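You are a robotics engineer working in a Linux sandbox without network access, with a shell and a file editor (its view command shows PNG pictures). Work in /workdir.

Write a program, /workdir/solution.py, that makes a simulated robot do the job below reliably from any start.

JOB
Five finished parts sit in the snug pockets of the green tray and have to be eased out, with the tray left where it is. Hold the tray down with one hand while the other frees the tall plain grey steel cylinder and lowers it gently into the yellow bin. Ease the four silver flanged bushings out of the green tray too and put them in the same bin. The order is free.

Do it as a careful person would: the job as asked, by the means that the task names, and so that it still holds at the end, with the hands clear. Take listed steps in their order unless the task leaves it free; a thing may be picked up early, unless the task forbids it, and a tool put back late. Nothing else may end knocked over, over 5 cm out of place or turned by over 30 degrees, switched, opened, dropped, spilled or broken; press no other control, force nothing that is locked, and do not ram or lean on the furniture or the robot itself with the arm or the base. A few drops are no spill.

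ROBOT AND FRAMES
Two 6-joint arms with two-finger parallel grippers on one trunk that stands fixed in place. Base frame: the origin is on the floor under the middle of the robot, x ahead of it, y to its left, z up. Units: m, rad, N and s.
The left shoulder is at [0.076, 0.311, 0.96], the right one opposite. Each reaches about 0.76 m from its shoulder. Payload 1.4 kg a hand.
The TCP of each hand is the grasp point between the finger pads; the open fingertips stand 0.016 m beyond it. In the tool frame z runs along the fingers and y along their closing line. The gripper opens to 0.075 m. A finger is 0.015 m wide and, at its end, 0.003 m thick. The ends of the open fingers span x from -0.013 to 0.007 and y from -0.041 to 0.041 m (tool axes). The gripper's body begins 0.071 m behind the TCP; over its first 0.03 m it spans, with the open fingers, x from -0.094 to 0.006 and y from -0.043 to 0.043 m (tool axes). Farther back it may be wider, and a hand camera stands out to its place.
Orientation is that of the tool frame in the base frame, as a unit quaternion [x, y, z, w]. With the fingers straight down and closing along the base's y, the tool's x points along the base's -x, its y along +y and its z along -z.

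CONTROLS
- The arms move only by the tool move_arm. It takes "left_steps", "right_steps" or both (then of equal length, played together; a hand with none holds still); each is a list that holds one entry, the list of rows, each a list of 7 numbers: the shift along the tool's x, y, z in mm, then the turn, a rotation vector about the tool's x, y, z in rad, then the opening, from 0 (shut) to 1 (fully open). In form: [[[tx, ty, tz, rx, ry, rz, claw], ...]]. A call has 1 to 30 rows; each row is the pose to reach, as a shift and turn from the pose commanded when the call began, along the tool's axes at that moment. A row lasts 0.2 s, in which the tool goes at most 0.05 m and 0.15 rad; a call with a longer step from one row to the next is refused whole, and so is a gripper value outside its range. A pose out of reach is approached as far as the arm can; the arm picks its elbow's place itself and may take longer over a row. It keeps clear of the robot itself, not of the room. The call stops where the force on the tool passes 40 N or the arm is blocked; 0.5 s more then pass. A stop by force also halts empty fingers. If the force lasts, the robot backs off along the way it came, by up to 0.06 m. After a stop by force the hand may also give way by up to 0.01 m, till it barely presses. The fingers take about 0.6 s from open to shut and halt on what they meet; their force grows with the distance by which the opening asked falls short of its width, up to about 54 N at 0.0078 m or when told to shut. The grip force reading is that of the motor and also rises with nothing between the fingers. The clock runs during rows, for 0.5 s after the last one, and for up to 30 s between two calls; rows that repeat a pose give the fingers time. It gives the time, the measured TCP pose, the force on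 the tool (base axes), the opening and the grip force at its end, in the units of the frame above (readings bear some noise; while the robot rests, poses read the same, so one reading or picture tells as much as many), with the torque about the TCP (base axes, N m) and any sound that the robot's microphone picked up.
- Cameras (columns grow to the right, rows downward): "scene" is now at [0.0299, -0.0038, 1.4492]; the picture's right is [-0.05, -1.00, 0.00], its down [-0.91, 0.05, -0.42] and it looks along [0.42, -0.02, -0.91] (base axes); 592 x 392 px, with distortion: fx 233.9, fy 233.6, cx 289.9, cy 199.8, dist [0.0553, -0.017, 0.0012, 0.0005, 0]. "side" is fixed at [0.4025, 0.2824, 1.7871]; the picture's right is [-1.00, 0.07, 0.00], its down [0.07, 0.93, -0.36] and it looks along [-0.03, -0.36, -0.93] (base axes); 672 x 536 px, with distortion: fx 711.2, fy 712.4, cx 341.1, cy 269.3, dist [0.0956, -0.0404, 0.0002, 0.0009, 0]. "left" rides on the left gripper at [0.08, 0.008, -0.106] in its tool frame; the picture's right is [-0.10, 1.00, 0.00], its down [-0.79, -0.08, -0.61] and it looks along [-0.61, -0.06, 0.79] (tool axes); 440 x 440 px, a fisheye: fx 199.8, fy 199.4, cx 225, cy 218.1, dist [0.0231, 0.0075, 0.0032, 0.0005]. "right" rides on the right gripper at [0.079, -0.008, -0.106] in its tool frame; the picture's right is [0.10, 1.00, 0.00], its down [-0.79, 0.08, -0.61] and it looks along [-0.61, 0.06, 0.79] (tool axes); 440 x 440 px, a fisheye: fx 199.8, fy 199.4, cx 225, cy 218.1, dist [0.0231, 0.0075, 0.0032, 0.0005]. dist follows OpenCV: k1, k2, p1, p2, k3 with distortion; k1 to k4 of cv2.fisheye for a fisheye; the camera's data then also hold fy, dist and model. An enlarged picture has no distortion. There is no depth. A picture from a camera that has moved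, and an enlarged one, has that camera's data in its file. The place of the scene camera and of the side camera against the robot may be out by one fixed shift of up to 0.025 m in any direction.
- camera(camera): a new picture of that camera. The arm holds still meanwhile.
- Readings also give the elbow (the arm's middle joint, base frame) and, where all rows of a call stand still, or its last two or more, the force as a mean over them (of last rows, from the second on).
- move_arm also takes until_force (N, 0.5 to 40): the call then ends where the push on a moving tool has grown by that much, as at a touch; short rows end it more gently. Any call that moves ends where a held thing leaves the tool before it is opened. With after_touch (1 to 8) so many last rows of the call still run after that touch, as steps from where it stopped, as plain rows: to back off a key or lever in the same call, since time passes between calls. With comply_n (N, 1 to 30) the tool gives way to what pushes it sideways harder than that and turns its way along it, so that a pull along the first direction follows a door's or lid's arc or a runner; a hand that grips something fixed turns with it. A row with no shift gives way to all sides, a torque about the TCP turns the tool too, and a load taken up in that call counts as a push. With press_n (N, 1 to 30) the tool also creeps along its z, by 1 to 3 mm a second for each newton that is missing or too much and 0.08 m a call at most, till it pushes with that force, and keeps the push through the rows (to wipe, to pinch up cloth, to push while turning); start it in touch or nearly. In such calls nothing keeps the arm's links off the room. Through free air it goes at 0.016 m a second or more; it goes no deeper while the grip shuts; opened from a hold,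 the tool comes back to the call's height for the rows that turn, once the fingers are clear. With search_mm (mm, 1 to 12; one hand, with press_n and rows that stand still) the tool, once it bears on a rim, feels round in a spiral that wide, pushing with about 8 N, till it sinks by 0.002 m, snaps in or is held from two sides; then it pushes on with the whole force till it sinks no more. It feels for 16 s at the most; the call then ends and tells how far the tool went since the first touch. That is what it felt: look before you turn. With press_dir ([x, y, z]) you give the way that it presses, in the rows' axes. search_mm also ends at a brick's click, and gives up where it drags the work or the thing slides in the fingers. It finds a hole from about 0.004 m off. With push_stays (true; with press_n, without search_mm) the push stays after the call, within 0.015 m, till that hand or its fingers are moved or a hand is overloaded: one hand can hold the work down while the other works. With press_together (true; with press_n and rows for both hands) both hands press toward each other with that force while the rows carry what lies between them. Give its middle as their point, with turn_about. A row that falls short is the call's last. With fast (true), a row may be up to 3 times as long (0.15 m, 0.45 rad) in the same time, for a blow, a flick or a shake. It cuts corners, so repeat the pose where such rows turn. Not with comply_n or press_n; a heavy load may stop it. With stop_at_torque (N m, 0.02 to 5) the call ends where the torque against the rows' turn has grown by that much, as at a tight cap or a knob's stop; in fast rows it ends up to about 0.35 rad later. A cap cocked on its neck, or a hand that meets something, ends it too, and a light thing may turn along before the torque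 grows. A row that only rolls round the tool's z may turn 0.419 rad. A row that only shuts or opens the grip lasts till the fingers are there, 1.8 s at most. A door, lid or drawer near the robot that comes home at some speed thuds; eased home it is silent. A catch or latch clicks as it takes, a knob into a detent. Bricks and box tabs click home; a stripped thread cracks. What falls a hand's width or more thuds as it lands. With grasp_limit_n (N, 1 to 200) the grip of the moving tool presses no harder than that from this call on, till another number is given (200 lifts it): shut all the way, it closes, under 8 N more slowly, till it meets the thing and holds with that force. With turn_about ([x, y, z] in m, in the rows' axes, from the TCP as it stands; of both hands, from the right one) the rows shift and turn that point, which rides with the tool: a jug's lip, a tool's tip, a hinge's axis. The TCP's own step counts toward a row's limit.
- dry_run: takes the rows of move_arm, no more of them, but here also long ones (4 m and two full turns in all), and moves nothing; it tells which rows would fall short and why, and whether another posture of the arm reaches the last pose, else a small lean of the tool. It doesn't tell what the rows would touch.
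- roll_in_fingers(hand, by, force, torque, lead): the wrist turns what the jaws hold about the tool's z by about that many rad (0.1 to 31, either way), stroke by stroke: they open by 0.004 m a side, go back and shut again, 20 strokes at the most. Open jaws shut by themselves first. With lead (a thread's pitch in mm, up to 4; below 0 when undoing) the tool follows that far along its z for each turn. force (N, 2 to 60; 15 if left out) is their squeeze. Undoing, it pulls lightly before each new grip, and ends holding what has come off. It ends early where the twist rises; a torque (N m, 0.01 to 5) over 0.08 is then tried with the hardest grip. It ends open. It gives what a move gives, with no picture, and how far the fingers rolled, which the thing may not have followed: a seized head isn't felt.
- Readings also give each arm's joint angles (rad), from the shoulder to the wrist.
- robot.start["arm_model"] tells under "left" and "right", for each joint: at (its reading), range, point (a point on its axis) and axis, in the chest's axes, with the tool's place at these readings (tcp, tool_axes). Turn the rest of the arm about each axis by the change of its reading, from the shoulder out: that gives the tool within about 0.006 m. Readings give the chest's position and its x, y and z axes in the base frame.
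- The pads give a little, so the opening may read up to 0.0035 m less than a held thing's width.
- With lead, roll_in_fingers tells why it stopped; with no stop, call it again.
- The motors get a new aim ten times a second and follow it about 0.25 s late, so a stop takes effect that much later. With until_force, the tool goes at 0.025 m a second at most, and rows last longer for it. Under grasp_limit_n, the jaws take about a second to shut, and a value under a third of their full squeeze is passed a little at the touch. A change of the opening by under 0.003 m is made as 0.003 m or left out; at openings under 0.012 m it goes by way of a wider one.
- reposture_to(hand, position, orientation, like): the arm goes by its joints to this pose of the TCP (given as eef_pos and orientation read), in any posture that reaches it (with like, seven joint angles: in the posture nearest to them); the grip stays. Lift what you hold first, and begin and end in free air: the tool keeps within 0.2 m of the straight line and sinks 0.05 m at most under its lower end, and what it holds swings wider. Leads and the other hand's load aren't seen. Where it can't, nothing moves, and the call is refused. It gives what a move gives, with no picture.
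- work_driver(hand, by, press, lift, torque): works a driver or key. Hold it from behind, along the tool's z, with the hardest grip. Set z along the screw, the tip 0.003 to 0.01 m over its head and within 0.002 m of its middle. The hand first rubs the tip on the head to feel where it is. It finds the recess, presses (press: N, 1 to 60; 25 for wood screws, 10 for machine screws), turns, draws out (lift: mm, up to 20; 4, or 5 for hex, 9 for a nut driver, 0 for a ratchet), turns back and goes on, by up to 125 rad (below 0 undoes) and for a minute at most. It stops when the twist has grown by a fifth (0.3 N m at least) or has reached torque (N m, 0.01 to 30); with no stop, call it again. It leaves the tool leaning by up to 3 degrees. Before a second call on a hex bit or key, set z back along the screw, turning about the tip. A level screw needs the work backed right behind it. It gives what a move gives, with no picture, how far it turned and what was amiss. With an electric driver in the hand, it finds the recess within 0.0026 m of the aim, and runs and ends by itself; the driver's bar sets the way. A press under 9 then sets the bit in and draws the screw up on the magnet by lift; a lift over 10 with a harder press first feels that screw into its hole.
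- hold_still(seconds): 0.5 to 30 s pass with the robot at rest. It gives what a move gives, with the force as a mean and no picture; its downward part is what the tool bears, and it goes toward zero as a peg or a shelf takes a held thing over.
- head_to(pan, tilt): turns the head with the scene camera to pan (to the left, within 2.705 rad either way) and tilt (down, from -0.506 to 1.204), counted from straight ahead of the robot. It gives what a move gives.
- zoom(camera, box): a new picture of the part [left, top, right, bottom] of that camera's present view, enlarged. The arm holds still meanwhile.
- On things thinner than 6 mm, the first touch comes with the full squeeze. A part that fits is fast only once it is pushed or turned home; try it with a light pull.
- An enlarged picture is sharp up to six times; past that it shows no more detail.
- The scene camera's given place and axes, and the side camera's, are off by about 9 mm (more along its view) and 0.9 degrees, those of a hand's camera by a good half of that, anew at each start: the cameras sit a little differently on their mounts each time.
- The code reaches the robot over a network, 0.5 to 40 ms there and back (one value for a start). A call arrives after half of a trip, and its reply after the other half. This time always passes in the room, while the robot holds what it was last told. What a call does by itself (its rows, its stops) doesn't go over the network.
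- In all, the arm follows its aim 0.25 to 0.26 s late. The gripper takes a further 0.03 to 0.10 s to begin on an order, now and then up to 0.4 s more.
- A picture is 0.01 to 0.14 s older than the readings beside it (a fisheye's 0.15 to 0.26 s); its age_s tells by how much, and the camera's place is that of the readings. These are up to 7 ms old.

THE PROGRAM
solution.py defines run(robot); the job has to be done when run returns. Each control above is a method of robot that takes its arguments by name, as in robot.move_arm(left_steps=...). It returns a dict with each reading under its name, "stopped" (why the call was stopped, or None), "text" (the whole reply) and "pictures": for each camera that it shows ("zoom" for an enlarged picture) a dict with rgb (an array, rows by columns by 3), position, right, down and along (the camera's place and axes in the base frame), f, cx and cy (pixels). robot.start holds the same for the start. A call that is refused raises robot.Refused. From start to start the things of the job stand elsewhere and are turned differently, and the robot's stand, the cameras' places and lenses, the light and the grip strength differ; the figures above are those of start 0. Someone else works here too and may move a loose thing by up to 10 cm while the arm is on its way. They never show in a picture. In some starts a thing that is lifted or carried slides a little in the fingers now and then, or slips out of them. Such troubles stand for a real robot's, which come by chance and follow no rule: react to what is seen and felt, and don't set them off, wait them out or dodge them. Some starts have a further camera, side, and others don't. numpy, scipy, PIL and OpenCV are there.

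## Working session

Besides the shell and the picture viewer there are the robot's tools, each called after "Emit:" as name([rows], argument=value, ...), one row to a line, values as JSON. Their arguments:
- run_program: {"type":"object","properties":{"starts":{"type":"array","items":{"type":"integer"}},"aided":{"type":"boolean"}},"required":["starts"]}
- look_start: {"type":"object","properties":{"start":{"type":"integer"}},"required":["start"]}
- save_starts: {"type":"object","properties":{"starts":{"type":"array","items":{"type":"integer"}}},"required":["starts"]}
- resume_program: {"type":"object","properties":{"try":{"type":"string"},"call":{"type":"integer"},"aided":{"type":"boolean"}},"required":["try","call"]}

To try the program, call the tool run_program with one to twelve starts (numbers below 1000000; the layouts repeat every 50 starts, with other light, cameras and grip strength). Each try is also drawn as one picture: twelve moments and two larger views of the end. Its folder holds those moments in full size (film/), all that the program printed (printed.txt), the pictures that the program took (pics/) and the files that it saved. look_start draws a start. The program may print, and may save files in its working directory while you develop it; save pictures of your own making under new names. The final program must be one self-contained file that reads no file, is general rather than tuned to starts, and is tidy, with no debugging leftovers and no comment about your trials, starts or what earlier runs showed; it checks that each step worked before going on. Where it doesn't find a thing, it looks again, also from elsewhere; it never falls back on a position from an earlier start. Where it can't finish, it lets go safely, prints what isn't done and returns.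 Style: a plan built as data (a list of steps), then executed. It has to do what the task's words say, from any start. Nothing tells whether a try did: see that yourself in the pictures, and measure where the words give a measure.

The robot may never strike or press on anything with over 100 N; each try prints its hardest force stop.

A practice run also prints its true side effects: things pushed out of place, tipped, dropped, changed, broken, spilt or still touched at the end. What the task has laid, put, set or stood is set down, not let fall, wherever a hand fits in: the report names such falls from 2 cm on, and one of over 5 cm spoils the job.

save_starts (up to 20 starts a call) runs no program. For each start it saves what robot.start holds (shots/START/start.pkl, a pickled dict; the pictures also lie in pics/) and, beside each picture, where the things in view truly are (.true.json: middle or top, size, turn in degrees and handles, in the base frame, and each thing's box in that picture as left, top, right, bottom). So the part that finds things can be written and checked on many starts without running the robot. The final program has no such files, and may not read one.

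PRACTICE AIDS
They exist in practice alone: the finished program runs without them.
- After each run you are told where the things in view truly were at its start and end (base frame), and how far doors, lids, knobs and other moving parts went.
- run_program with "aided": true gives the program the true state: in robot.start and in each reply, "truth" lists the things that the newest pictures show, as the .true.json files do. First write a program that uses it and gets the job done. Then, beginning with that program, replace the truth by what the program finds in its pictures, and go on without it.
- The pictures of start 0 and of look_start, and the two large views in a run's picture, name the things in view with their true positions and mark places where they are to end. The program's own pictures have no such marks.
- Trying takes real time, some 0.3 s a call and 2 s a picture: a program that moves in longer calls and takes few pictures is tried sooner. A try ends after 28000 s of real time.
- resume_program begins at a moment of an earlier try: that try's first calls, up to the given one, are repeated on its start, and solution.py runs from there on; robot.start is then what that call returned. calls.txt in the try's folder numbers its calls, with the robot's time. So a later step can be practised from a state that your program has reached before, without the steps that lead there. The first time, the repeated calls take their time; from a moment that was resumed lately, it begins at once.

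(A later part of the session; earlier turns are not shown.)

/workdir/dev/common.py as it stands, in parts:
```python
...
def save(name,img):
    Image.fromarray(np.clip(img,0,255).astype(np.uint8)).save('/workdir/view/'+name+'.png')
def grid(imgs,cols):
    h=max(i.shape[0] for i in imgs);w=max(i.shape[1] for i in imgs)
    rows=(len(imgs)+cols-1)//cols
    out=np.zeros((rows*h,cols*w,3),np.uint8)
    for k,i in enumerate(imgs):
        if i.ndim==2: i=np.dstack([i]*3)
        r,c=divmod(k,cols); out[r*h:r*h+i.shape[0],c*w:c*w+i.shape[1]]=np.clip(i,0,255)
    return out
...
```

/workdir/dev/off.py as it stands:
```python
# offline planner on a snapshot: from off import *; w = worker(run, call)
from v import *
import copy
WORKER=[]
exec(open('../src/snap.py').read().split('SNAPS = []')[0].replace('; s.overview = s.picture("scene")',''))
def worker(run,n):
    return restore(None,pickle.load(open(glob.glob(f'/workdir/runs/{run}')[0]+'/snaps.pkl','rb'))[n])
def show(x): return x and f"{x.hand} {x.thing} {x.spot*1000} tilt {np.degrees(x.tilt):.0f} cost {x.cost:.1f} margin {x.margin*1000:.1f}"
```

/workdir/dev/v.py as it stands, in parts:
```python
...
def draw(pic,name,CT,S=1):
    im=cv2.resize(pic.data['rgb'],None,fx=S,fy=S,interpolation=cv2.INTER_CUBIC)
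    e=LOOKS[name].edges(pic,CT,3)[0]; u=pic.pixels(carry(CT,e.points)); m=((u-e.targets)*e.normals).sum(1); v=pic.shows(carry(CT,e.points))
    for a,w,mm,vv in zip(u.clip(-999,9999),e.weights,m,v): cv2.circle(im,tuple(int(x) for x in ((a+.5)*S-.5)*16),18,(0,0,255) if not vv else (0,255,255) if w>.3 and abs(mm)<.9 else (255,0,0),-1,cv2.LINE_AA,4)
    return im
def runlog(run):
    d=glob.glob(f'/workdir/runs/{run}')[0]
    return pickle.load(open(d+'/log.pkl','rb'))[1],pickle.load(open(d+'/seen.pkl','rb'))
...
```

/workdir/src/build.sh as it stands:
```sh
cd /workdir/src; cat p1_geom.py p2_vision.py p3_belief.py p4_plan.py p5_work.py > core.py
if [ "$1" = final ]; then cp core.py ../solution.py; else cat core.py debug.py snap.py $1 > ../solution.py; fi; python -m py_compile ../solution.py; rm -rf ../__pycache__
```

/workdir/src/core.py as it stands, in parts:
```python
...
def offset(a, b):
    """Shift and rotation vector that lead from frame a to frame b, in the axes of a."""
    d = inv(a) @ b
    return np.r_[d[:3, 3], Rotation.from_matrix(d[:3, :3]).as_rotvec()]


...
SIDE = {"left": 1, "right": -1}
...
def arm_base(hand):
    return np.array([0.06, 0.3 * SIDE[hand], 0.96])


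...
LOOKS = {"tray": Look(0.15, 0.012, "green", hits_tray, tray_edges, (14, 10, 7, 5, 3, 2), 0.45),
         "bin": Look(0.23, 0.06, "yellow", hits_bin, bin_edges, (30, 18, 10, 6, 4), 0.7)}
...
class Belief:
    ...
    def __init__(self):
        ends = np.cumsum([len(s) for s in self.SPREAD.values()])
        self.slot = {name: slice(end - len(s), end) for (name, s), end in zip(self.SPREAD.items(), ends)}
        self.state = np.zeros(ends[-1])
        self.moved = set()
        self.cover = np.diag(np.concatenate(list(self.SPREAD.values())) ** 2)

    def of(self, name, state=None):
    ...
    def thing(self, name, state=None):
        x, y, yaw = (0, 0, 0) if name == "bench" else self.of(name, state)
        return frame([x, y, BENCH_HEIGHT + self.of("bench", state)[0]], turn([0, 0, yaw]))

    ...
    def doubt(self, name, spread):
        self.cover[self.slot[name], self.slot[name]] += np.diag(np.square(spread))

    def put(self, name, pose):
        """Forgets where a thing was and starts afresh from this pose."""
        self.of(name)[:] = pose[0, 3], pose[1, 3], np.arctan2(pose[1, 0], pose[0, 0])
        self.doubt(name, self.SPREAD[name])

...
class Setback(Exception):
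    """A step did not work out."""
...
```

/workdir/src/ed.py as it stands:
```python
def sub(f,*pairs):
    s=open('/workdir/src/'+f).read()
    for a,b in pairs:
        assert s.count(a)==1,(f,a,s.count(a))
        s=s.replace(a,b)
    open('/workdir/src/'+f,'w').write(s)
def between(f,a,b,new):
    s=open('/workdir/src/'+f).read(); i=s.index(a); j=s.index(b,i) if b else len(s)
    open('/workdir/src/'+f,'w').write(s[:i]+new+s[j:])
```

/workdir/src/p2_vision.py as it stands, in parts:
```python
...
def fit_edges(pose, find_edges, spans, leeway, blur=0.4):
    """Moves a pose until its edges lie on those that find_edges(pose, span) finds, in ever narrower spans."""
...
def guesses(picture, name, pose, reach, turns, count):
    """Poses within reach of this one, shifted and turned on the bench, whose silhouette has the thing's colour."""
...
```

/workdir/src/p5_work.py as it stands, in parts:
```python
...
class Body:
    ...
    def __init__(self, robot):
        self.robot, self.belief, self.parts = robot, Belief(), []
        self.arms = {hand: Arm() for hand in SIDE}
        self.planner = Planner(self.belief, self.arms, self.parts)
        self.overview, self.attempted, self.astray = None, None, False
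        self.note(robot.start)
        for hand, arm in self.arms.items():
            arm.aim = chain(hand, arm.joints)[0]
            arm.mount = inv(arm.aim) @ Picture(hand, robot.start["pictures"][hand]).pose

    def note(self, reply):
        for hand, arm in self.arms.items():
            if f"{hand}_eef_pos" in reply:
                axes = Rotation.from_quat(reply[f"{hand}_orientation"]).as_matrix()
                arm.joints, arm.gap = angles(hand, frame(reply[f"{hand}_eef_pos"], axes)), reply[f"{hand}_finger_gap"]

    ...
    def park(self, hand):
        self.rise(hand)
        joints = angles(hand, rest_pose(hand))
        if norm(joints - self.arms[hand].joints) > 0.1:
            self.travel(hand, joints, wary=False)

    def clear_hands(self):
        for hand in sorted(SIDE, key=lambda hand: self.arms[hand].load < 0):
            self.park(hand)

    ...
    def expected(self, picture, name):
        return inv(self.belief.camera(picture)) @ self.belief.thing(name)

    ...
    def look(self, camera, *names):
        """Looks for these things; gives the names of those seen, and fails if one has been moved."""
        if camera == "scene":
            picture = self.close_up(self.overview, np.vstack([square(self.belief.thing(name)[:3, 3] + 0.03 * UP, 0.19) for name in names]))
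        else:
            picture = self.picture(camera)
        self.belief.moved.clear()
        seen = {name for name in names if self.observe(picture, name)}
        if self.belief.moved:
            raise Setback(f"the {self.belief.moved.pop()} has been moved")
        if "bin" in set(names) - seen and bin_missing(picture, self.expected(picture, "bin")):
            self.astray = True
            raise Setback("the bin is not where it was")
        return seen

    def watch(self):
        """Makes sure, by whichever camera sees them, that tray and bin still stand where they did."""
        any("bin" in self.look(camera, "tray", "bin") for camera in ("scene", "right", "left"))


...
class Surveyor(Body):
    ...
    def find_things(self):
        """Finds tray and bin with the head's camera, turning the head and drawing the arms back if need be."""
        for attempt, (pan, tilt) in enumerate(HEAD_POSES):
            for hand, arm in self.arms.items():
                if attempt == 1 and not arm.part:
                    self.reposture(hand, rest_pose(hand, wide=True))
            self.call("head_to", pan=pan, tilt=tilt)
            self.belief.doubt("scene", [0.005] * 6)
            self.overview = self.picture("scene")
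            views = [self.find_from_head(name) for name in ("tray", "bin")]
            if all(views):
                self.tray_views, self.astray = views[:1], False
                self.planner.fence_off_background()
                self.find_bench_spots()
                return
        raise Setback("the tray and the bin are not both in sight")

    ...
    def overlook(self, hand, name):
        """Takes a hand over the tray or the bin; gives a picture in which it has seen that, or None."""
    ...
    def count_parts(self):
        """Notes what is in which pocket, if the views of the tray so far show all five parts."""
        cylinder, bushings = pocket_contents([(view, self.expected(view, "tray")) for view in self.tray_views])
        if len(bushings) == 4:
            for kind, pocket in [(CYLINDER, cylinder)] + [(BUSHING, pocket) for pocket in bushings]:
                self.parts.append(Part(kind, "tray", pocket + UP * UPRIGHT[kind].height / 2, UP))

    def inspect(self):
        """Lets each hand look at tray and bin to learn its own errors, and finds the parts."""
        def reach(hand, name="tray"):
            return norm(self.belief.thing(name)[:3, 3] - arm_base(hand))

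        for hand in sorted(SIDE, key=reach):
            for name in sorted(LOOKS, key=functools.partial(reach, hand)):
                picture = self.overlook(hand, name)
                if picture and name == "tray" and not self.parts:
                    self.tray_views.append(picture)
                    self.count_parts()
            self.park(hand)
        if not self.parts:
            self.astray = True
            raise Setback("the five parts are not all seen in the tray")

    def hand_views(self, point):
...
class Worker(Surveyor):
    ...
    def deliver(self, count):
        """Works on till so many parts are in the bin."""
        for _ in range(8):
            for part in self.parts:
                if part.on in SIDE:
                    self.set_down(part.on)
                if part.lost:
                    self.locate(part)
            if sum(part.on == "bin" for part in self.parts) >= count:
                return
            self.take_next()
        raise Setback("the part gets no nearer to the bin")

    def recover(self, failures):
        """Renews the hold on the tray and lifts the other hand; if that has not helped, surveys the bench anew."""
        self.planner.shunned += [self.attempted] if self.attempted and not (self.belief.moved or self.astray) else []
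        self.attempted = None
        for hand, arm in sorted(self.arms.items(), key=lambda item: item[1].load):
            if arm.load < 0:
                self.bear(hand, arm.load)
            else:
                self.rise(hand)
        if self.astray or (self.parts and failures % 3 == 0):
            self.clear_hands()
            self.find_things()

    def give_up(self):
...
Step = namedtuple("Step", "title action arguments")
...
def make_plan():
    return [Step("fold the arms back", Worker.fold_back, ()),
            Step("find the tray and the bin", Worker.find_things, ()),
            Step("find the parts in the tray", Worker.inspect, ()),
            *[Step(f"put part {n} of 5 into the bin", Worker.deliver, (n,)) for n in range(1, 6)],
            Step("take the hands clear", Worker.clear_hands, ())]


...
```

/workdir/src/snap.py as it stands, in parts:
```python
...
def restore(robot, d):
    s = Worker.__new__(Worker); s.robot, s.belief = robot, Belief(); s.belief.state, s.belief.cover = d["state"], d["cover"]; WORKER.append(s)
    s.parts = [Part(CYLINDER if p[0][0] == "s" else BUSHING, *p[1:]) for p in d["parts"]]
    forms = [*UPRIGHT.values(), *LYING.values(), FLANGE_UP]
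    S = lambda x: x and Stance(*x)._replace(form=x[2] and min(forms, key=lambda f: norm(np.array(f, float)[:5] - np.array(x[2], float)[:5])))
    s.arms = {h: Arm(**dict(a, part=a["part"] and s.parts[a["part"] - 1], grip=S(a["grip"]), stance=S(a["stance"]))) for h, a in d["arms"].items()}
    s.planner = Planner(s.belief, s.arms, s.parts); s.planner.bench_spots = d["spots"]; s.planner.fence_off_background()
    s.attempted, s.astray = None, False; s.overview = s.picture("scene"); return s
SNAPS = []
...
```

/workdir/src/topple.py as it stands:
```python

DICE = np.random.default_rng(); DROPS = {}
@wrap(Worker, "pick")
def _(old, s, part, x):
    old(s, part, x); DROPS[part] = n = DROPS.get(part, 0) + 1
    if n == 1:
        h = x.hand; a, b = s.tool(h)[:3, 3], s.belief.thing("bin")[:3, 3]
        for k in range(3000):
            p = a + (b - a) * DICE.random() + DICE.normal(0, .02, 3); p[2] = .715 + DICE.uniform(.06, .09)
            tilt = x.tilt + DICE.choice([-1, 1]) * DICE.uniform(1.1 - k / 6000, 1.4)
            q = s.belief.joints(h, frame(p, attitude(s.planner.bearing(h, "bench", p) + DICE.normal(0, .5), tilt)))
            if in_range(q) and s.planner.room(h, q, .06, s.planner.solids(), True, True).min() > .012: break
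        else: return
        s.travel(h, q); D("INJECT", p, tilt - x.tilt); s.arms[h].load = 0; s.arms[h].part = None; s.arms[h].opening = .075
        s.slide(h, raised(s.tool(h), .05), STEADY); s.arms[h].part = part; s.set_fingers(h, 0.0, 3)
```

View /workdir/view/a.png

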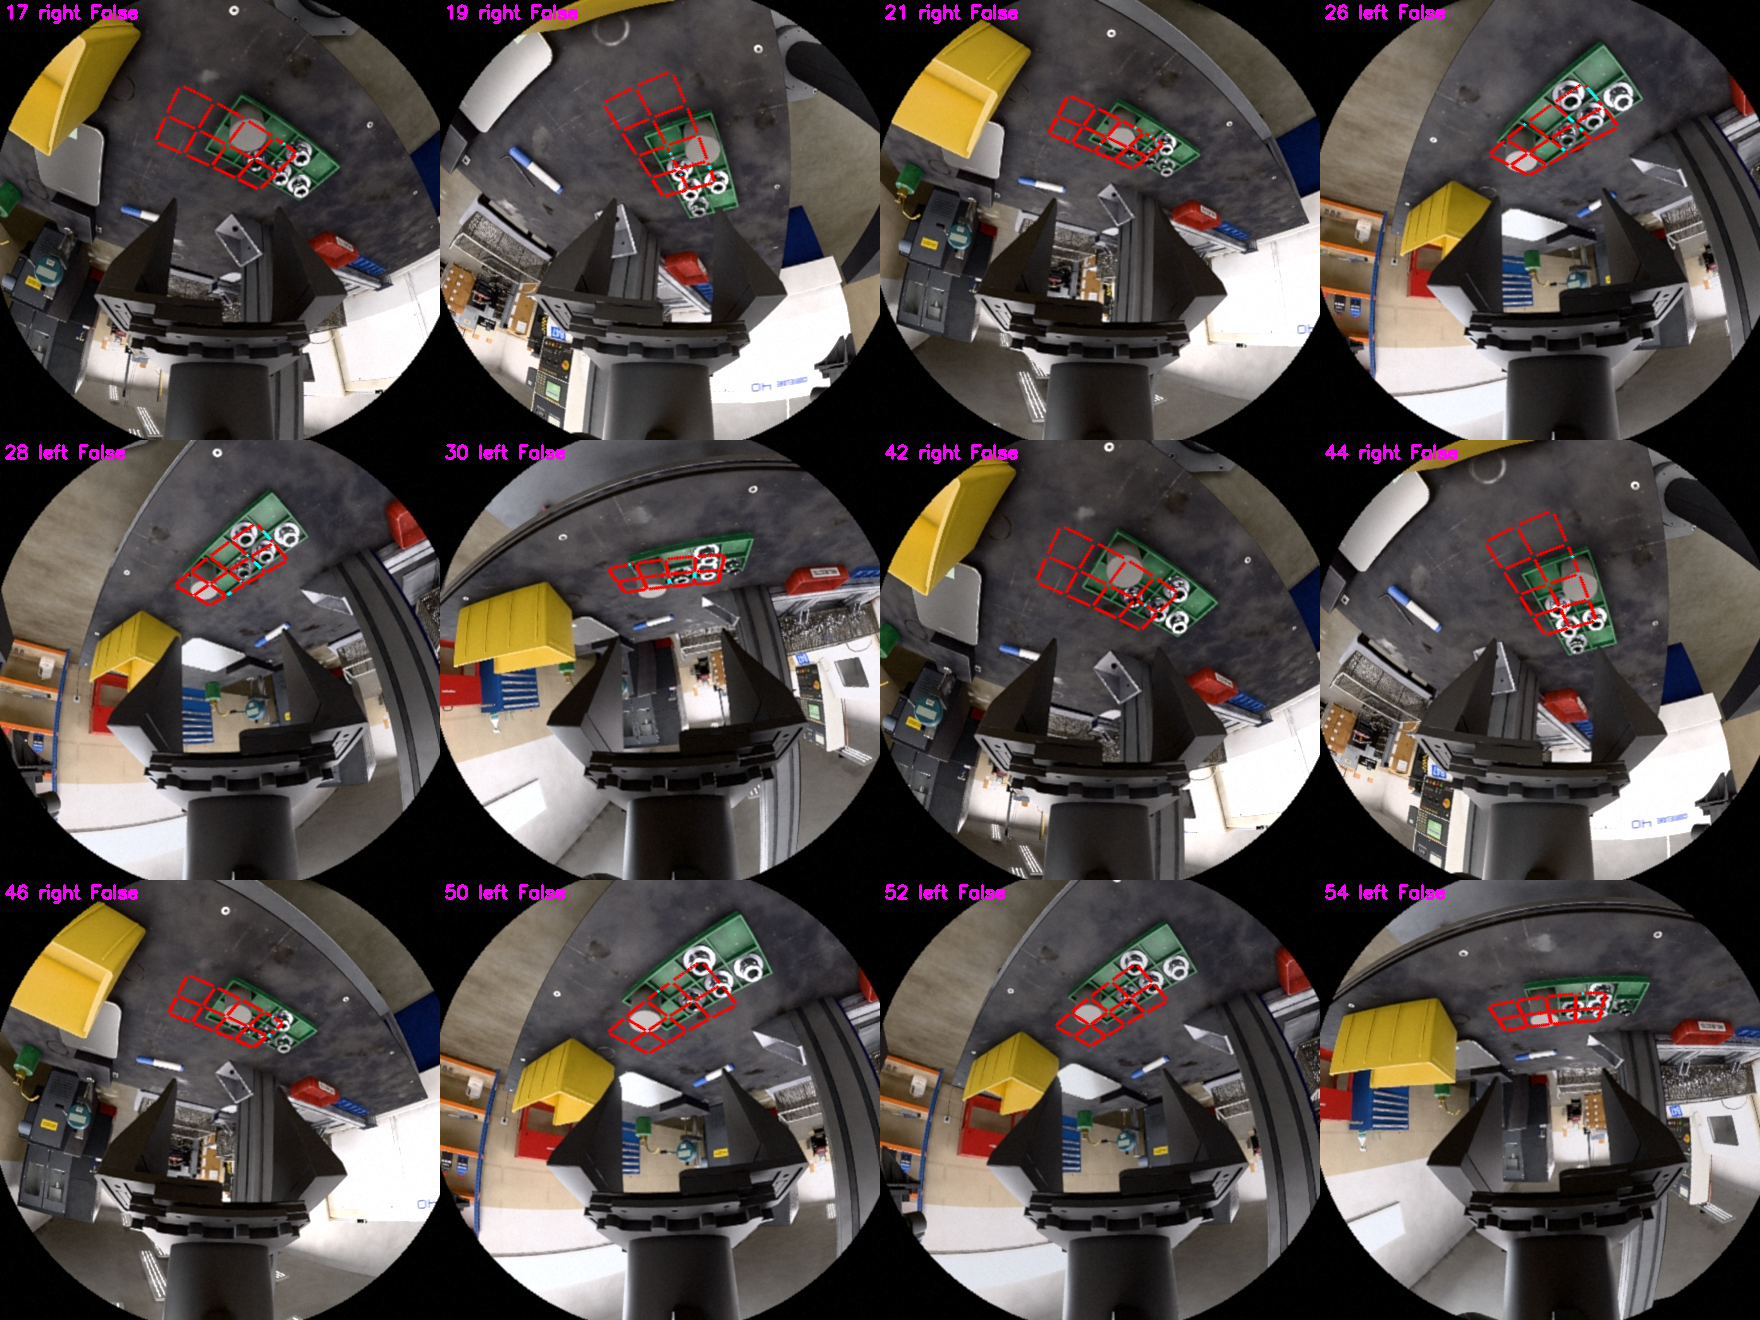

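```bash
cd /workdir/src; cat > /tmp/e.py <<'EOF'
from ed import *
sub('p3_belief.py',
('''        self.state = np.zeros(ends[-1])
        self.moved = set()
        self.cover = np.diag(np.concatenate(list(self.SPREAD.values())) ** 2)
''','''        self.state, self.cover, self.moved = np.zeros(ends[-1]), None, set()
        self.doubt_all()
'''),
('''    def put(self, name, pose):''','''    def doubt_all(self):
        self.cover = np.diag(np.concatenate(list(self.SPREAD.values())) ** 2)

    def put(self, name, pose):'''))
sub('p5_work.py',
('''self.overview, self.attempted, self.astray = None, None, False''','''self.overview, self.attempted, self.surveyed = None, None, False'''),
('''            self.astray = True
            raise Setback("the bin is not where it was")''','''            self.surveyed = False
            raise Setback("the bin is not where it was")'''),
('''            self.belief.doubt("scene", [0.005] * 6)
''','''            self.belief.doubt_all()
'''),
('''self.tray_views, self.astray = views[:1], False''','''self.tray_views = views[:1]'''),
('''        def reach(hand, name="tray"):
            return norm(self.belief.thing(name)[:3, 3] - arm_base(hand))

        for hand in sorted(SIDE, key=reach):
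            for name in sorted(LOOKS, key=functools.partial(reach, hand)):
                picture = self.overlook(hand, name)
                if picture and name == "tray" and not self.parts:
                    self.tray_views.append(picture)
                    self.count_parts()
            self.park(hand)
        if not self.parts:
            self.astray = True
            raise Setback("the five parts are not all seen in the tray")
''','''        for hand in sorted(SIDE, key=lambda hand: norm(self.belief.thing("tray")[:3, 3] - arm_base(hand))):
            picture = self.overlook(hand, "tray")
            if picture and not self.parts:
                self.tray_views.append(picture)
                self.count_parts()
            self.overlook(hand, "bin")
            self.park(hand)
        if not self.parts:
            raise Setback("the five parts are not all seen in the tray")

    def survey(self):
        """Finds everything, unless its place is known, and checks that nothing has moved meanwhile."""
        if not self.surveyed:
            self.clear_hands()
            self.find_things()
            self.inspect()
            self.watch()
            self.surveyed = True
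'''),
('''        for _ in range(8):
            for part in self.parts:
                if part.on in SIDE:''','''        self.survey()
        for _ in range(8):
            for part in self.parts:
                if part.on in SIDE:'''),
('''        """Renews the hold on the tray and lifts the other hand; if that has not helped, surveys the bench anew."""
        self.planner.shunned += [self.attempted] if self.attempted and not (self.belief.moved or self.astray) else []
        self.attempted = None
''','''        """Renews the hold on the tray and lifts the other hand; every third failure calls for a new survey."""
        if self.attempted and self.surveyed and not self.belief.moved:
            self.planner.shunned.append(self.attempted)
        self.attempted = None
        self.surveyed &= failures % 3 > 0
'''),
('''        if self.astray or (self.parts and failures % 3 == 0):
            self.clear_hands()
            self.find_things()
''',''),
('''            Step("find the tray and the bin", Worker.find_things, ()),
            Step("find the parts in the tray", Worker.inspect, ()),
''','''            Step("find the tray, the bin and the parts", Worker.survey, ()),
'''))
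sub('snap.py',('s.attempted, s.astray = None, False','s.attempted, s.surveyed, s.finger_views, s.tray_views = None, True, {h: [0] * 3 for h in SIDE}, []'))
EOF
PYTHONPATH=. python /tmp/e.py; bash build.sh; grep -n astray core.py; cd ../dev; grep "^ *[0-9]" ../runs/034_start239/dbg.txt | grep -B8 -A14 "does not see" | cut -c1-220; n=$(grep "does not see" ../runs/034_start239/dbg.txt | awk '{print $1}'); python v.py 034_start239 "$n-1<=call<=$n+14 and name=='bin'" 4
```

```text
130    learn scene tray True 107 0.87 news [-1.7  3.9 -3.9] left [-1.7  3.7 -3.9] thing [0. 0. 0.]
130    learn scene bin True 46 0.88 news [ 1.9 11.8  1.4] left [ 1.9 11.8  1.3] thing [ 0.  0. -0.]
133   slide right z 79.6 err [-2.1 -1.7 -5.7] defl [ 1. -7. -8.  4. -1.  3.] F [-6.0, -4.3, -0.4] gap 0.0
135  travel right t 278.4 err [-0.3  0.7  0.6] gap 0.0
137  travel left t 285.9 err [0.3 0.8 1.8] gap 0.0267
138    NOT SEEN scene tray
138    learn scene bin True 130 0.96 news [-1.2  5.5  0.1] left [-1.1  5.3  0.1] thing [0. 0. 0.]
139    NOT SEEN left bin
139 SETBACK the left hand does not see the bin
140    NOT SEEN scene tray
140    learn scene bin True 131 0.97 news [-0.8  5.4 -0. ] left [-0.7  5.1  0. ] thing [0. 0. 0.]
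141  travel left t 295.6 err [-0.1  1.2 -4.8] gap 0.0267
142    NOT SEEN scene tray
142    learn scene bin True 109 0.99 news [ 4.  -3.7 -2.5] left [ 4.  -3.8 -2.5] thing [ 0.  0. -0.]
143    learn left bin True 111 0.93 news [ 1.9 -0.7 -4.6] left [ 0.2  0.1 -0. ] thing [ 0.1 -0.2 -0.4]
144   slide left z 184.0 err [-1.4  2.1 -6.1] defl [  0. -12. -15. -11.   2.   6.] F [-5.6, 7.9, -4.4] gap 0.0267
145   slide left z 119.0 err [0.6 0.4 0.2] defl [ -2.  -8.  -0. -17.   7.   2.] F [2.8, -4.2, -0.8] gap 0.0267
146    learn left bin True 106 0.91 news [0.5 1.5 1.4] left [0.1 0.2 0.2] thing [ 0. -0.  0.]
147   slide left z 67.0 err [-1.5  1.8  0.5] defl [  1.   0. -16. -12.  -0.   3.] F [-2.8, 4.3, -1.3] gap 0.0267
148    learn left bin True 81 0.88 news [-0.1 -0.6 -0.9] left [-0.1 -0.  -0.1] thing [ 0. -0. -0.]
149   slide left z 67.0 err [-0.6  1.   0.7] defl [  1.  -3.  -8. -16.   1.   1.] F [-2.4, 2.1, -1.1] gap 0.0267
150   slide left z 53.0 err [-1.1  1.3 -0.2] defl [ -0.  -2. -13. -11.   5.   3.] F [2.6, -3.8, -1.3] gap 0.0267
151   slide left z 43.0 err [-0.9  0.3  0.5] defl [  0.  -4.  -6. -16.   5.   1.] F [-0.6, 1.4, -0.8] gap 0.0267
```

View /workdir/view/a.png

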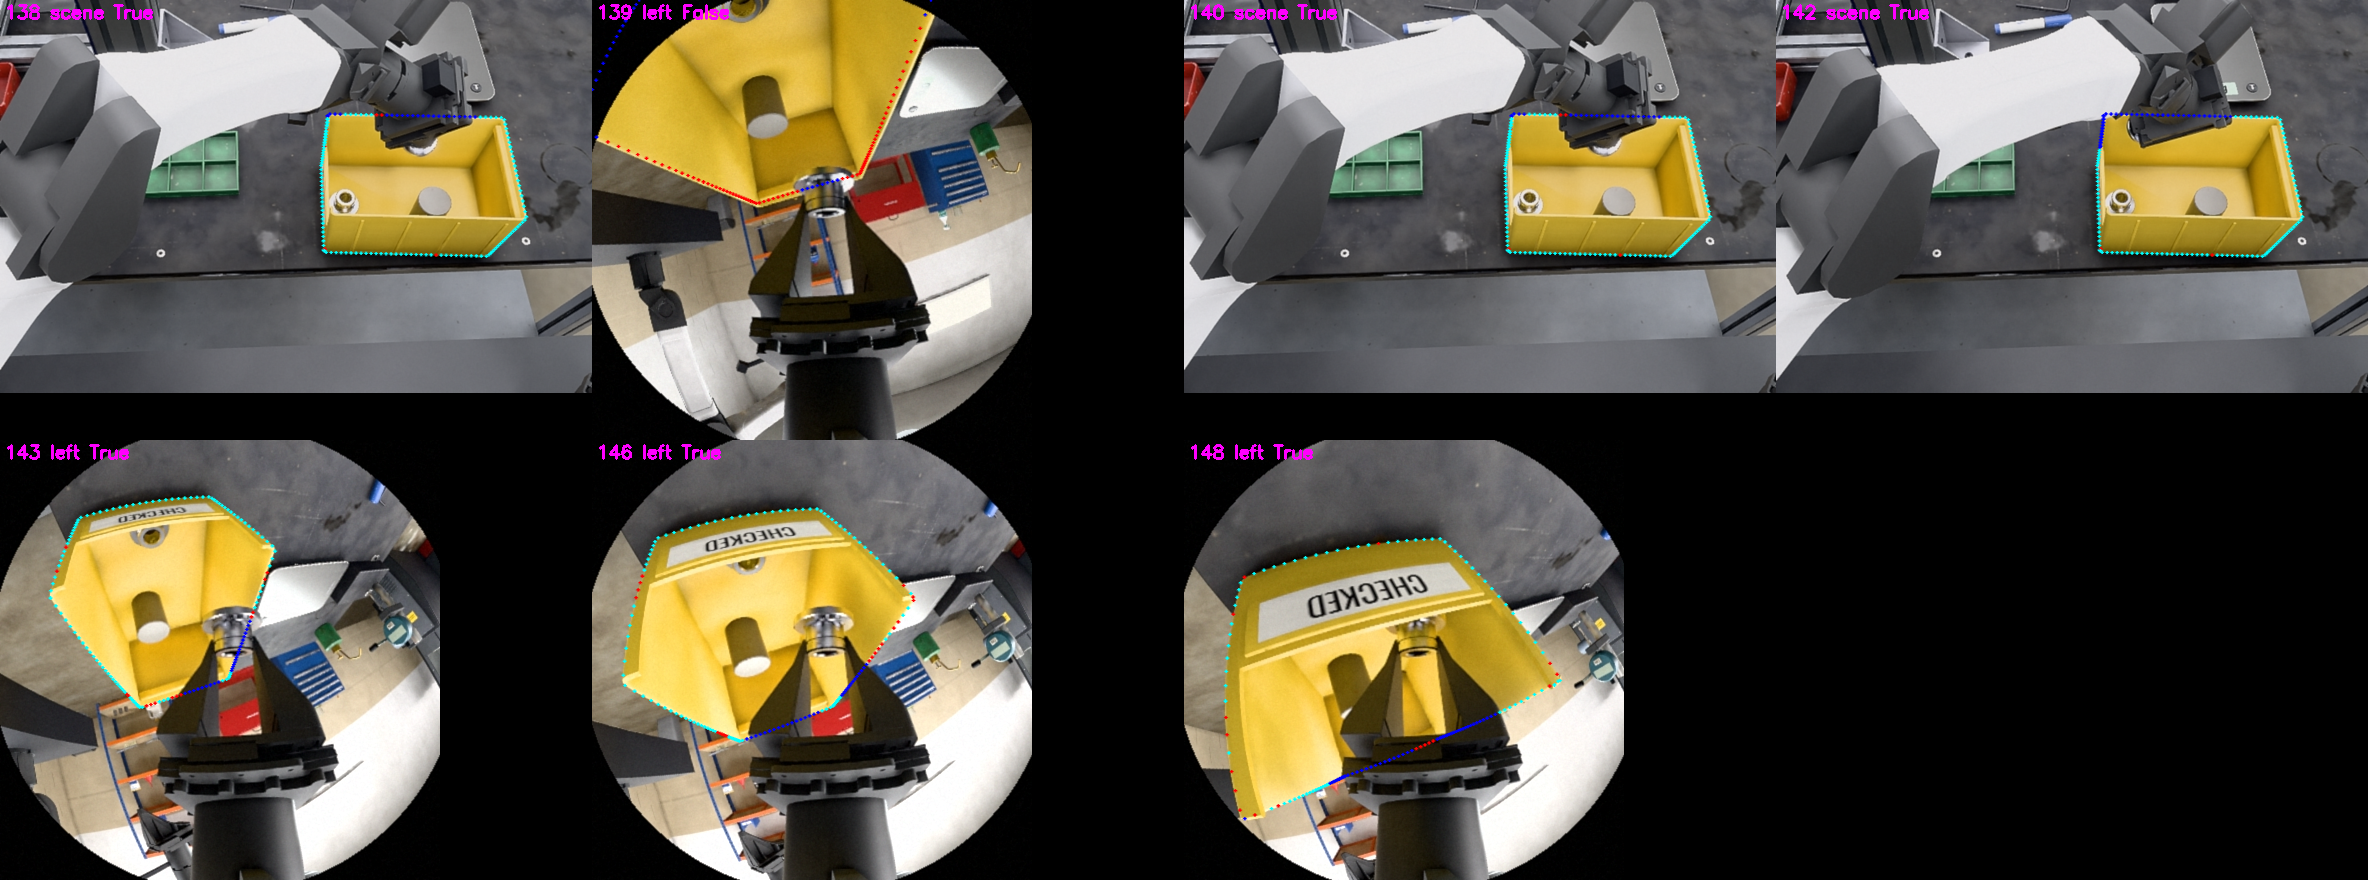

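```bash
cd /workdir/dev; cat > a_.py <<'EOF'
from off import *
ims=[]
for run,n in (('034_start239',139),('033_start230',291)):
    calls,seen=runlog(run); c,_,k,r=calls[n-1]
    w=worker(run,n-1); w.call=lambda *a,**kk:(w.note(r),r)[1]
    p=w.picture(k['camera']); ex=w.expected(p,'bin')
    print(run,n,'eye',inv(ex)[:3,3]*1000)
    for start in [ex]+guesses(p,'bin',ex,0.03,np.radians([-5,0,5]),1):
        s=fit_edges(start,functools.partial(bin_edges,p),LOOKS['bin'].spans,np.array([0.03, 0.03, 0.015, 0.05, 0.05, 0.2]),.7)
        print('  start',inv(start)[:3,3]*1000,'fit',inv(s.pose)[:3,3]*1000,offset(ex,s.pose)[3:]*1000,s.matched,'%.2f'%s.share,'sig',np.sqrt(np.diag(s.cover))*1000,'cond',np.diag(inv(s.cover))[:3]**-.5*1000)
    ims+=[draw(p,'bin',s.pose),np.uint8(np.dstack([p.yellow*255]*3))]
save('a',grid(ims,4))
EOF
python a_.py
```

```text
034_start239 139 eye [ -16.7 -148.7  193.4]
  start [ -16.7 -148.7  193.4] fit [ -14.8 -146.6  190.8] [15.   0.8 -3.3] 66 0.85 sig [  8.3  65.4   1.9   4.4 187.8   4.9] cond [ 0.4 10.2  0.4]
  start [ -16.7 -176.7  193.4] fit [ -11.6 -202.1  191.5] [ 16.2 -20.6  -3.8] 65 0.52 sig [ 1.6  1.7  0.8  6.2 36.2  6.8] cond [0.5 1.7 0.4]
033_start230 291 eye [ -18.4 -152.2  193.8]
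  start [ -18.4 -152.2  193.8] fit [ -20.4 -154.1  190.4] [ 12.6 -21.    0.3] 67 0.86 sig [ 1.2  4.9  0.6  5.2 24.1  5.3] cond [0.4 4.4 0.4]
  start [ -30.4 -180.2  193.8] fit [ -18.9 -154.5  190.7] [ 12.  -31.5   0.7] 68 0.85 sig [ 1.2  5.1  0.6  4.7 25.5  5. ] cond [0.4 4.6 0.4]
```

View /workdir/view/a.png

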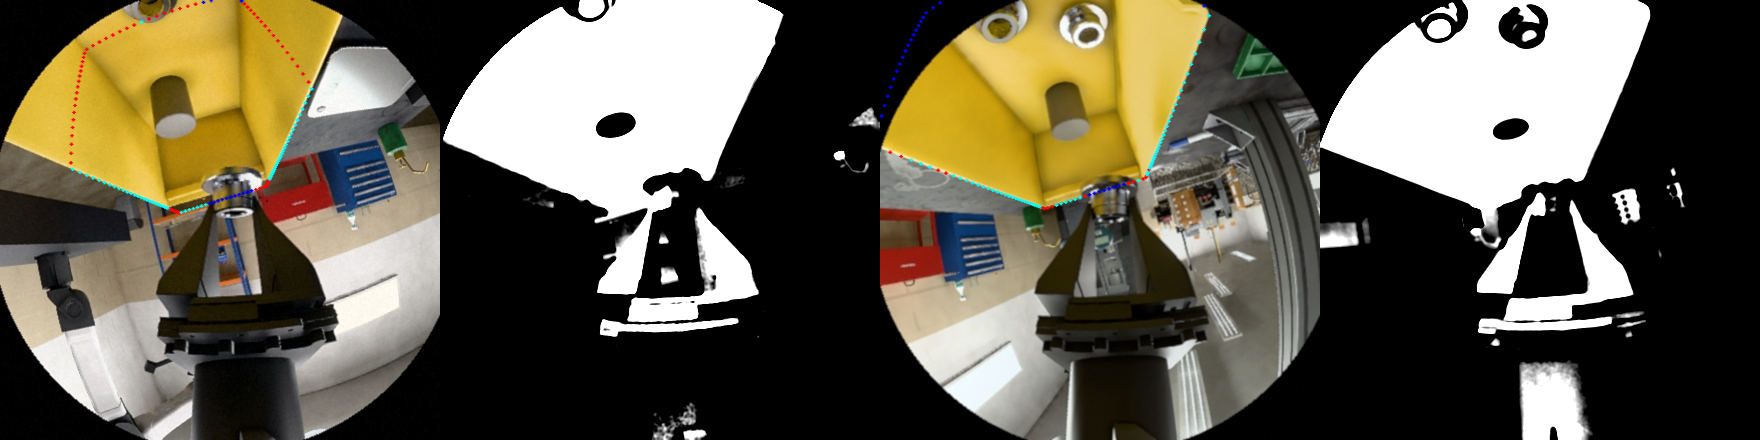

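```bash
cd /workdir/src; bash build.sh topple.py
```

```text
(no output)
```

Emit:
run_program(starts=[107,114,213,227,239,247], aided=true)

```text
start 107: the program ran to its end; ended at 1128 s after 469 calls; force stops 0; side effects: none; picture: runs/035_start107/film.png
truly, at the start (base frame, m): pocket tray middle [0.487, 0.08, 0.723], turned -90.0 degrees; steel blank middle [0.462, 0.004, 0.749], turned -90.0 degrees; parts bin middle [0.451, -0.293, 0.777], turned -114.0 degrees; flanged bushing middle [0.462, 0.105, 0.732], turned -90.0 degrees; flanged bushing middle [0.512, 0.105, 0.732], turned -90.0 degrees; flanged bushing middle [0.512, 0.055, 0.732], turned -90.0 degrees; flanged bushing middle [0.512, 0.156, 0.732], turned -90.0 degrees
truly, at the end (base frame, m): pocket tray middle [0.488, 0.078, 0.723], turned -91.0 degrees; steel blank middle [0.506, -0.339, 0.742], turned -115.0 degrees; parts bin middle [0.451, -0.293, 0.777], turned -114.0 degrees; flanged bushing middle [0.387, -0.309, 0.732], turned -176.0 degrees; flanged bushing middle [0.496, -0.267, 0.732], turned 73.0 degrees; flanged bushing middle [0.383, -0.243, 0.732], turned -101.0 degrees; flanged bushing middle [0.457, -0.296, 0.737], turned -110.0 degrees
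truly, parts that move: bench scale tare button slides from 0 (shut) to 2 (open) mm: -0 at the start, -0 to -0 on the way, -0 at the end; gauge lifting lever turns from 0 (shut) to 60 (open) degrees: 0 at the start, 0 to 0 on the way, 0 at the end; gauge power button slides from 0 (shut) to 3 (open) mm: -0 at the start, -0 to -0 on the way, -0 at the end; gauge plunger slides from 0 (shut) to 21 (open) mm: -0 at the start, -0 to -0 on the way, -0 at the end
put part 1 of 5 into the bin: the steel cylinder slipped out of the right hand
put part 2 of 5 into the bin: the flanged bushing slipped out of the right hand
put part 3 of 5 into the bin: the flanged bushing slipped out of the right hand
put part 4 of 5 into the bin: the flanged bushing slipped out of the right hand
put part 4 of 5 into the bin: the right hand does not see the tray
put part 5 of 5 into the bin: the flanged bushing slipped out of the right hand
All five parts are in the bin.

start 114: the program ran to its end; ended at 1209 s after 521 calls; force stops 0; side effects: none; picture: runs/035_start114/film.png
truly, at the start (base frame, m): pocket tray middle [0.52, 0.122, 0.723], turned -90.0 degrees; steel blank middle [0.495, 0.046, 0.749], turned -90.0 degrees; parts bin middle [0.494, -0.321, 0.777], turned 173.0 degrees; flanged bushing middle [0.495, 0.147, 0.732], turned -90.0 degrees; flanged bushing middle [0.545, 0.147, 0.732], turned -90.0 degrees; flanged bushing middle [0.545, 0.097, 0.732], turned -90.0 degrees; flanged bushing middle [0.545, 0.198, 0.732], turned -90.0 degrees
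truly, at the end (base frame, m): pocket tray middle [0.523, 0.12, 0.723], turned -91.0 degrees; steel blank middle [0.483, -0.3, 0.742], turned -96.0 degrees; parts bin middle [0.494, -0.321, 0.777], turned 173.0 degrees; flanged bushing middle [0.447, -0.377, 0.732], turned -88.0 degrees; flanged bushing middle [0.486, -0.233, 0.732], turned -156.0 degrees; flanged bushing middle [0.506, -0.385, 0.732], turned 140.0 degrees; flanged bushing middle [0.542, -0.244, 0.732], turned 162.0 degrees
truly, parts that move: bench scale tare button slides from 0 (shut) to 2 (open) mm: -0 at the start, -0 to -0 on the way, -0 at the end; gauge lifting lever turns from 0 (shut) to 60 (open) degrees: 0 at the start, 0 to 0 on the way, 0 at the end; gauge power button slides from 0 (shut) to 3 (open) mm: -0 at the start, -0 to -0 on the way, -0 at the end; gauge plunger slides from 0 (shut) to 21 (open) mm: -0 at the start, -0 to -0 on the way, -0 at the end
put part 1 of 5 into the bin: the steel cylinder slipped out of the right hand
put part 2 of 5 into the bin: the flanged bushing slipped out of the right hand
put part 3 of 5 into the bin: the flanged bushing slipped out of the right hand
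put part 4 of 5 into the bin: the flanged bushing slipped out of the right hand
put part 5 of 5 into the bin: the flanged bushing slipped out of the left hand
All five parts are in the bin.

start 213: the program ran to its end; ended at 1140 s after 514 calls; force stops 0; side effects: none; picture: runs/035_start213/film.png
truly, at the start (base frame, m): pocket tray middle [0.52, 0.237, 0.723], turned -90.0 degrees; steel blank middle [0.495, 0.161, 0.749], turned -90.0 degrees; parts bin middle [0.461, -0.146, 0.777], turned -17.0 degrees; flanged bushing middle [0.495, 0.262, 0.732], turned -90.0 degrees; flanged bushing middle [0.545, 0.262, 0.732], turned -90.0 degrees; flanged bushing middle [0.545, 0.212, 0.732], turned -90.0 degrees; flanged bushing middle [0.545, 0.313, 0.732], turned -90.0 degrees; bench scale tare button middle [0.639, -0.315, 0.734], slid to -0.0 (shut 0.0, open 0.002); bench scale middle [0.725, -0.26, 0.724], turned -90.0 degrees
truly, at the end (base frame, m): pocket tray middle [0.52, 0.238, 0.723], turned -89.0 degrees; steel blank middle [0.494, -0.122, 0.741], turned -17.0 degrees; parts bin middle [0.461, -0.146, 0.777], turned -17.0 degrees; flanged bushing middle [0.44, -0.158, 0.732], turned -127.0 degrees; flanged bushing middle [0.486, -0.192, 0.732], turned -112.0 degrees; flanged bushing middle [0.406, -0.199, 0.732], turned 180.0 degrees; flanged bushing middle [0.459, -0.228, 0.732], turned -32.0 degrees
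truly, parts that move: bench scale tare button slides from 0 (shut) to 2 (open) mm: -0 at the start, -0 to -0 on the way, -0 at the end; gauge lifting lever turns from 0 (shut) to 60 (open) degrees: 0 at the start, 0 to 0 on the way, 0 at the end; gauge power button slides from 0 (shut) to 3 (open) mm: -0 at the start, -0 to -0 on the way, -0 at the end; gauge plunger slides from 0 (shut) to 21 (open) mm: -0 at the start, -0 to -0 on the way, -0 at the end
put part 1 of 5 into the bin: the steel cylinder slipped out of the right hand
put part 2 of 5 into the bin: the flanged bushing slipped out of the left hand
put part 3 of 5 into the bin: the flanged bushing slipped out of the left hand
put part 5 of 5 into the bin: the flanged bushing slipped out of the left hand
All five parts are in the bin.

start 227: the program ran to its end; ended at 1278 s after 571 calls; force stops 0; side effects: none; picture: runs/035_start227/film.png
truly, at the start (base frame, m): pocket tray middle [0.57, 0.184, 0.723], turned -90.0 degrees; steel blank middle [0.545, 0.108, 0.749], turned -90.0 degrees; parts bin middle [0.488, -0.208, 0.777], turned 13.0 degrees; flanged bushing middle [0.545, 0.209, 0.732], turned -90.0 degrees; flanged bushing middle [0.595, 0.209, 0.732], turned -90.0 degrees; flanged bushing middle [0.595, 0.159, 0.732], turned -90.0 degrees; flanged bushing middle [0.595, 0.26, 0.732], turned -90.0 degrees; bench scale tare button middle [0.689, -0.315, 0.734], slid to -0.0 (shut 0.0, open 0.002); bench scale middle [0.775, -0.26, 0.724], turned -90.0 degrees
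truly, at the end (base frame, m): pocket tray middle [0.569, 0.185, 0.723], turned -90.0 degrees; steel blank middle [0.508, -0.292, 0.749], turned 142.0 degrees; parts bin middle [0.488, -0.208, 0.777], turned 13.0 degrees; flanged bushing middle [0.511, -0.207, 0.732], turned -159.0 degrees; flanged bushing middle [0.461, -0.167, 0.732], turned 161.0 degrees; flanged bushing middle [0.455, -0.235, 0.732], turned -130.0 degrees; flanged bushing middle [0.499, -0.141, 0.732], turned -19.0 degrees
truly, parts that move: bench scale tare button slides from 0 (shut) to 2 (open) mm: -0 at the start, -0 to -0 on the way, -0 at the end; gauge lifting lever turns from 0 (shut) to 60 (open) degrees: 0 at the start, 0 to 0 on the way, 0 at the end; gauge power button slides from 0 (shut) to 3 (open) mm: -0 at the start, -0 to -0 on the way, -0 at the end; gauge plunger slides from 0 (shut) to 21 (open) mm: -0 at the start, -0 to -0 on the way, -0 at the end
put part 2 of 5 into the bin: the flanged bushing slipped out of the left hand
put part 3 of 5 into the bin: the flanged bushing slipped out of the left hand
put part 4 of 5 into the bin: the flanged bushing slipped out of the left hand
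put part 5 of 5 into the bin: the flanged bushing slipped out of the left hand
All five parts are in the bin.

start 239: the program ran to its end; ended at 1393 s after 434 calls; force stops 0; side effects: sample was dropped, not set down; flanged bushing was let fall 68 cm into its place; picture: runs/035_start239/film.png
truly, at the start (base frame, m): pocket tray middle [0.47, 0.122, 0.723], turned -90.0 degrees; steel blank middle [0.445, 0.046, 0.749], turned -90.0 degrees; parts bin middle [0.387, -0.216, 0.777], turned 176.0 degrees; flanged bushing middle [0.445, 0.147, 0.732], turned -90.0 degrees; flanged bushing middle [0.495, 0.147, 0.732], turned -90.0 degrees; flanged bushing middle [0.495, 0.097, 0.732], turned -90.0 degrees; flanged bushing middle [0.495, 0.198, 0.732], turned -90.0 degrees
truly, at the end (base frame, m): pocket tray middle [0.469, 0.122, 0.723], turned -90.0 degrees; steel blank middle [0.365, -0.244, 0.749], turned -116.0 degrees; parts bin middle [0.387, -0.216, 0.777], turned 176.0 degrees; flanged bushing middle [0.444, 0.147, 0.732], turned -90.0 degrees; flanged bushing middle [0.494, 0.147, 0.732], turned -90.0 degrees; flanged bushing middle [0.188, 0.004, 0.064], turned -70.0 degrees; flanged bushing middle [0.494, 0.198, 0.732], turned -90.0 degrees
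truly, parts that move: bench scale tare button slides from 0 (shut) to 2 (open) mm: -0 at the start, -0 to -0 on the way, -0 at the end; gauge lifting lever turns from 0 (shut) to 60 (open) degrees: 0 at the start, 0 to 0 on the way, 0 at the end; gauge power button slides from 0 (shut) to 3 (open) mm: -0 at the start, -0 to -0 on the way, -0 at the end
put part 1 of 5 into the bin: the right arm stopped short: stopped in row 17 (right hand): the arm was blocked; the commanded pose is now the measured one
put part 2 of 5 into the bin: the flanged bushing slipped out of the right hand
put part 2 of 5 into the bin: the flanged bushing slipped out of the right hand
put part 2 of 5 into the bin: the flanged bushing is not to be seen
put part 2 of 5 into the bin: the flanged bushing is not to be seen
put part 2 of 5 into the bin: the flanged bushing is not to be seen
put part 2 of 5 into the bin: the flanged bushing is not to be seen
put part 2 of 5 into the bin: the flanged bushing is not to be seen
put part 2 of 5 into the bin: the flanged bushing is not to be seen
Not done: put part 2 of 5 into the bin; put part 3 of 5 into the bin; put part 4 of 5 into the bin; put part 5 of 5 into the bin; take the hands clear
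A flanged bushing is not in the bin.
A flanged bushing is not in the bin.
A flanged bushing is not in the bin.
A flanged bushing is not in the bin.

start 247: the program ran to its end; ended at 1131 s after 498 calls; force stops 0; side effects: none; picture: runs/035_start247/film.png
truly, at the start (base frame, m): pocket tray middle [0.52, -0.01, 0.723], turned -90.0 degrees; steel blank middle [0.495, -0.086, 0.749], turned -90.0 degrees; parts bin middle [0.472, -0.324, 0.777], turned -16.0 degrees; flanged bushing middle [0.495, 0.015, 0.732], turned -90.0 degrees; flanged bushing middle [0.545, 0.015, 0.732], turned -90.0 degrees; flanged bushing middle [0.545, -0.035, 0.732], turned -90.0 degrees; flanged bushing middle [0.545, 0.066, 0.732], turned -90.0 degrees
truly, at the end (base frame, m): pocket tray middle [0.519, -0.009, 0.723], turned -89.0 degrees; steel blank middle [0.513, -0.269, 0.741], turned -31.0 degrees; parts bin middle [0.472, -0.324, 0.777], turned -16.0 degrees; flanged bushing middle [0.438, -0.3, 0.732], turned -144.0 degrees; flanged bushing middle [0.468, -0.409, 0.732], turned -49.0 degrees; flanged bushing middle [0.42, -0.362, 0.732], turned -130.0 degrees; flanged bushing middle [0.486, -0.349, 0.732], turned -88.0 degrees
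truly, parts that move: bench scale tare button slides from 0 (shut) to 2 (open) mm: -0 at the start, -0 to -0 on the way, -0 at the end; gauge lifting lever turns from 0 (shut) to 60 (open) degrees: 0 at the start, 0 to 0 on the way, 0 at the end; gauge plunger slides from 0 (shut) to 21 (open) mm: -0 at the start, -0 to -0 on the way, -0 at the end; gauge power button slides from 0 (shut) to 3 (open) mm: -0 at the start, -0 to -0 on the way, -0 at the end
put part 1 of 5 into the bin: the steel cylinder slipped out of the right hand
put part 2 of 5 into the bin: the flanged bushing slipped out of the right hand
put part 3 of 5 into the bin: the flanged bushing slipped out of the right hand
put part 4 of 5 into the bin: the flanged bushing slipped out of the right hand
put part 5 of 5 into the bin: the flanged bushing slipped out of the right hand
All five parts are in the bin.
```

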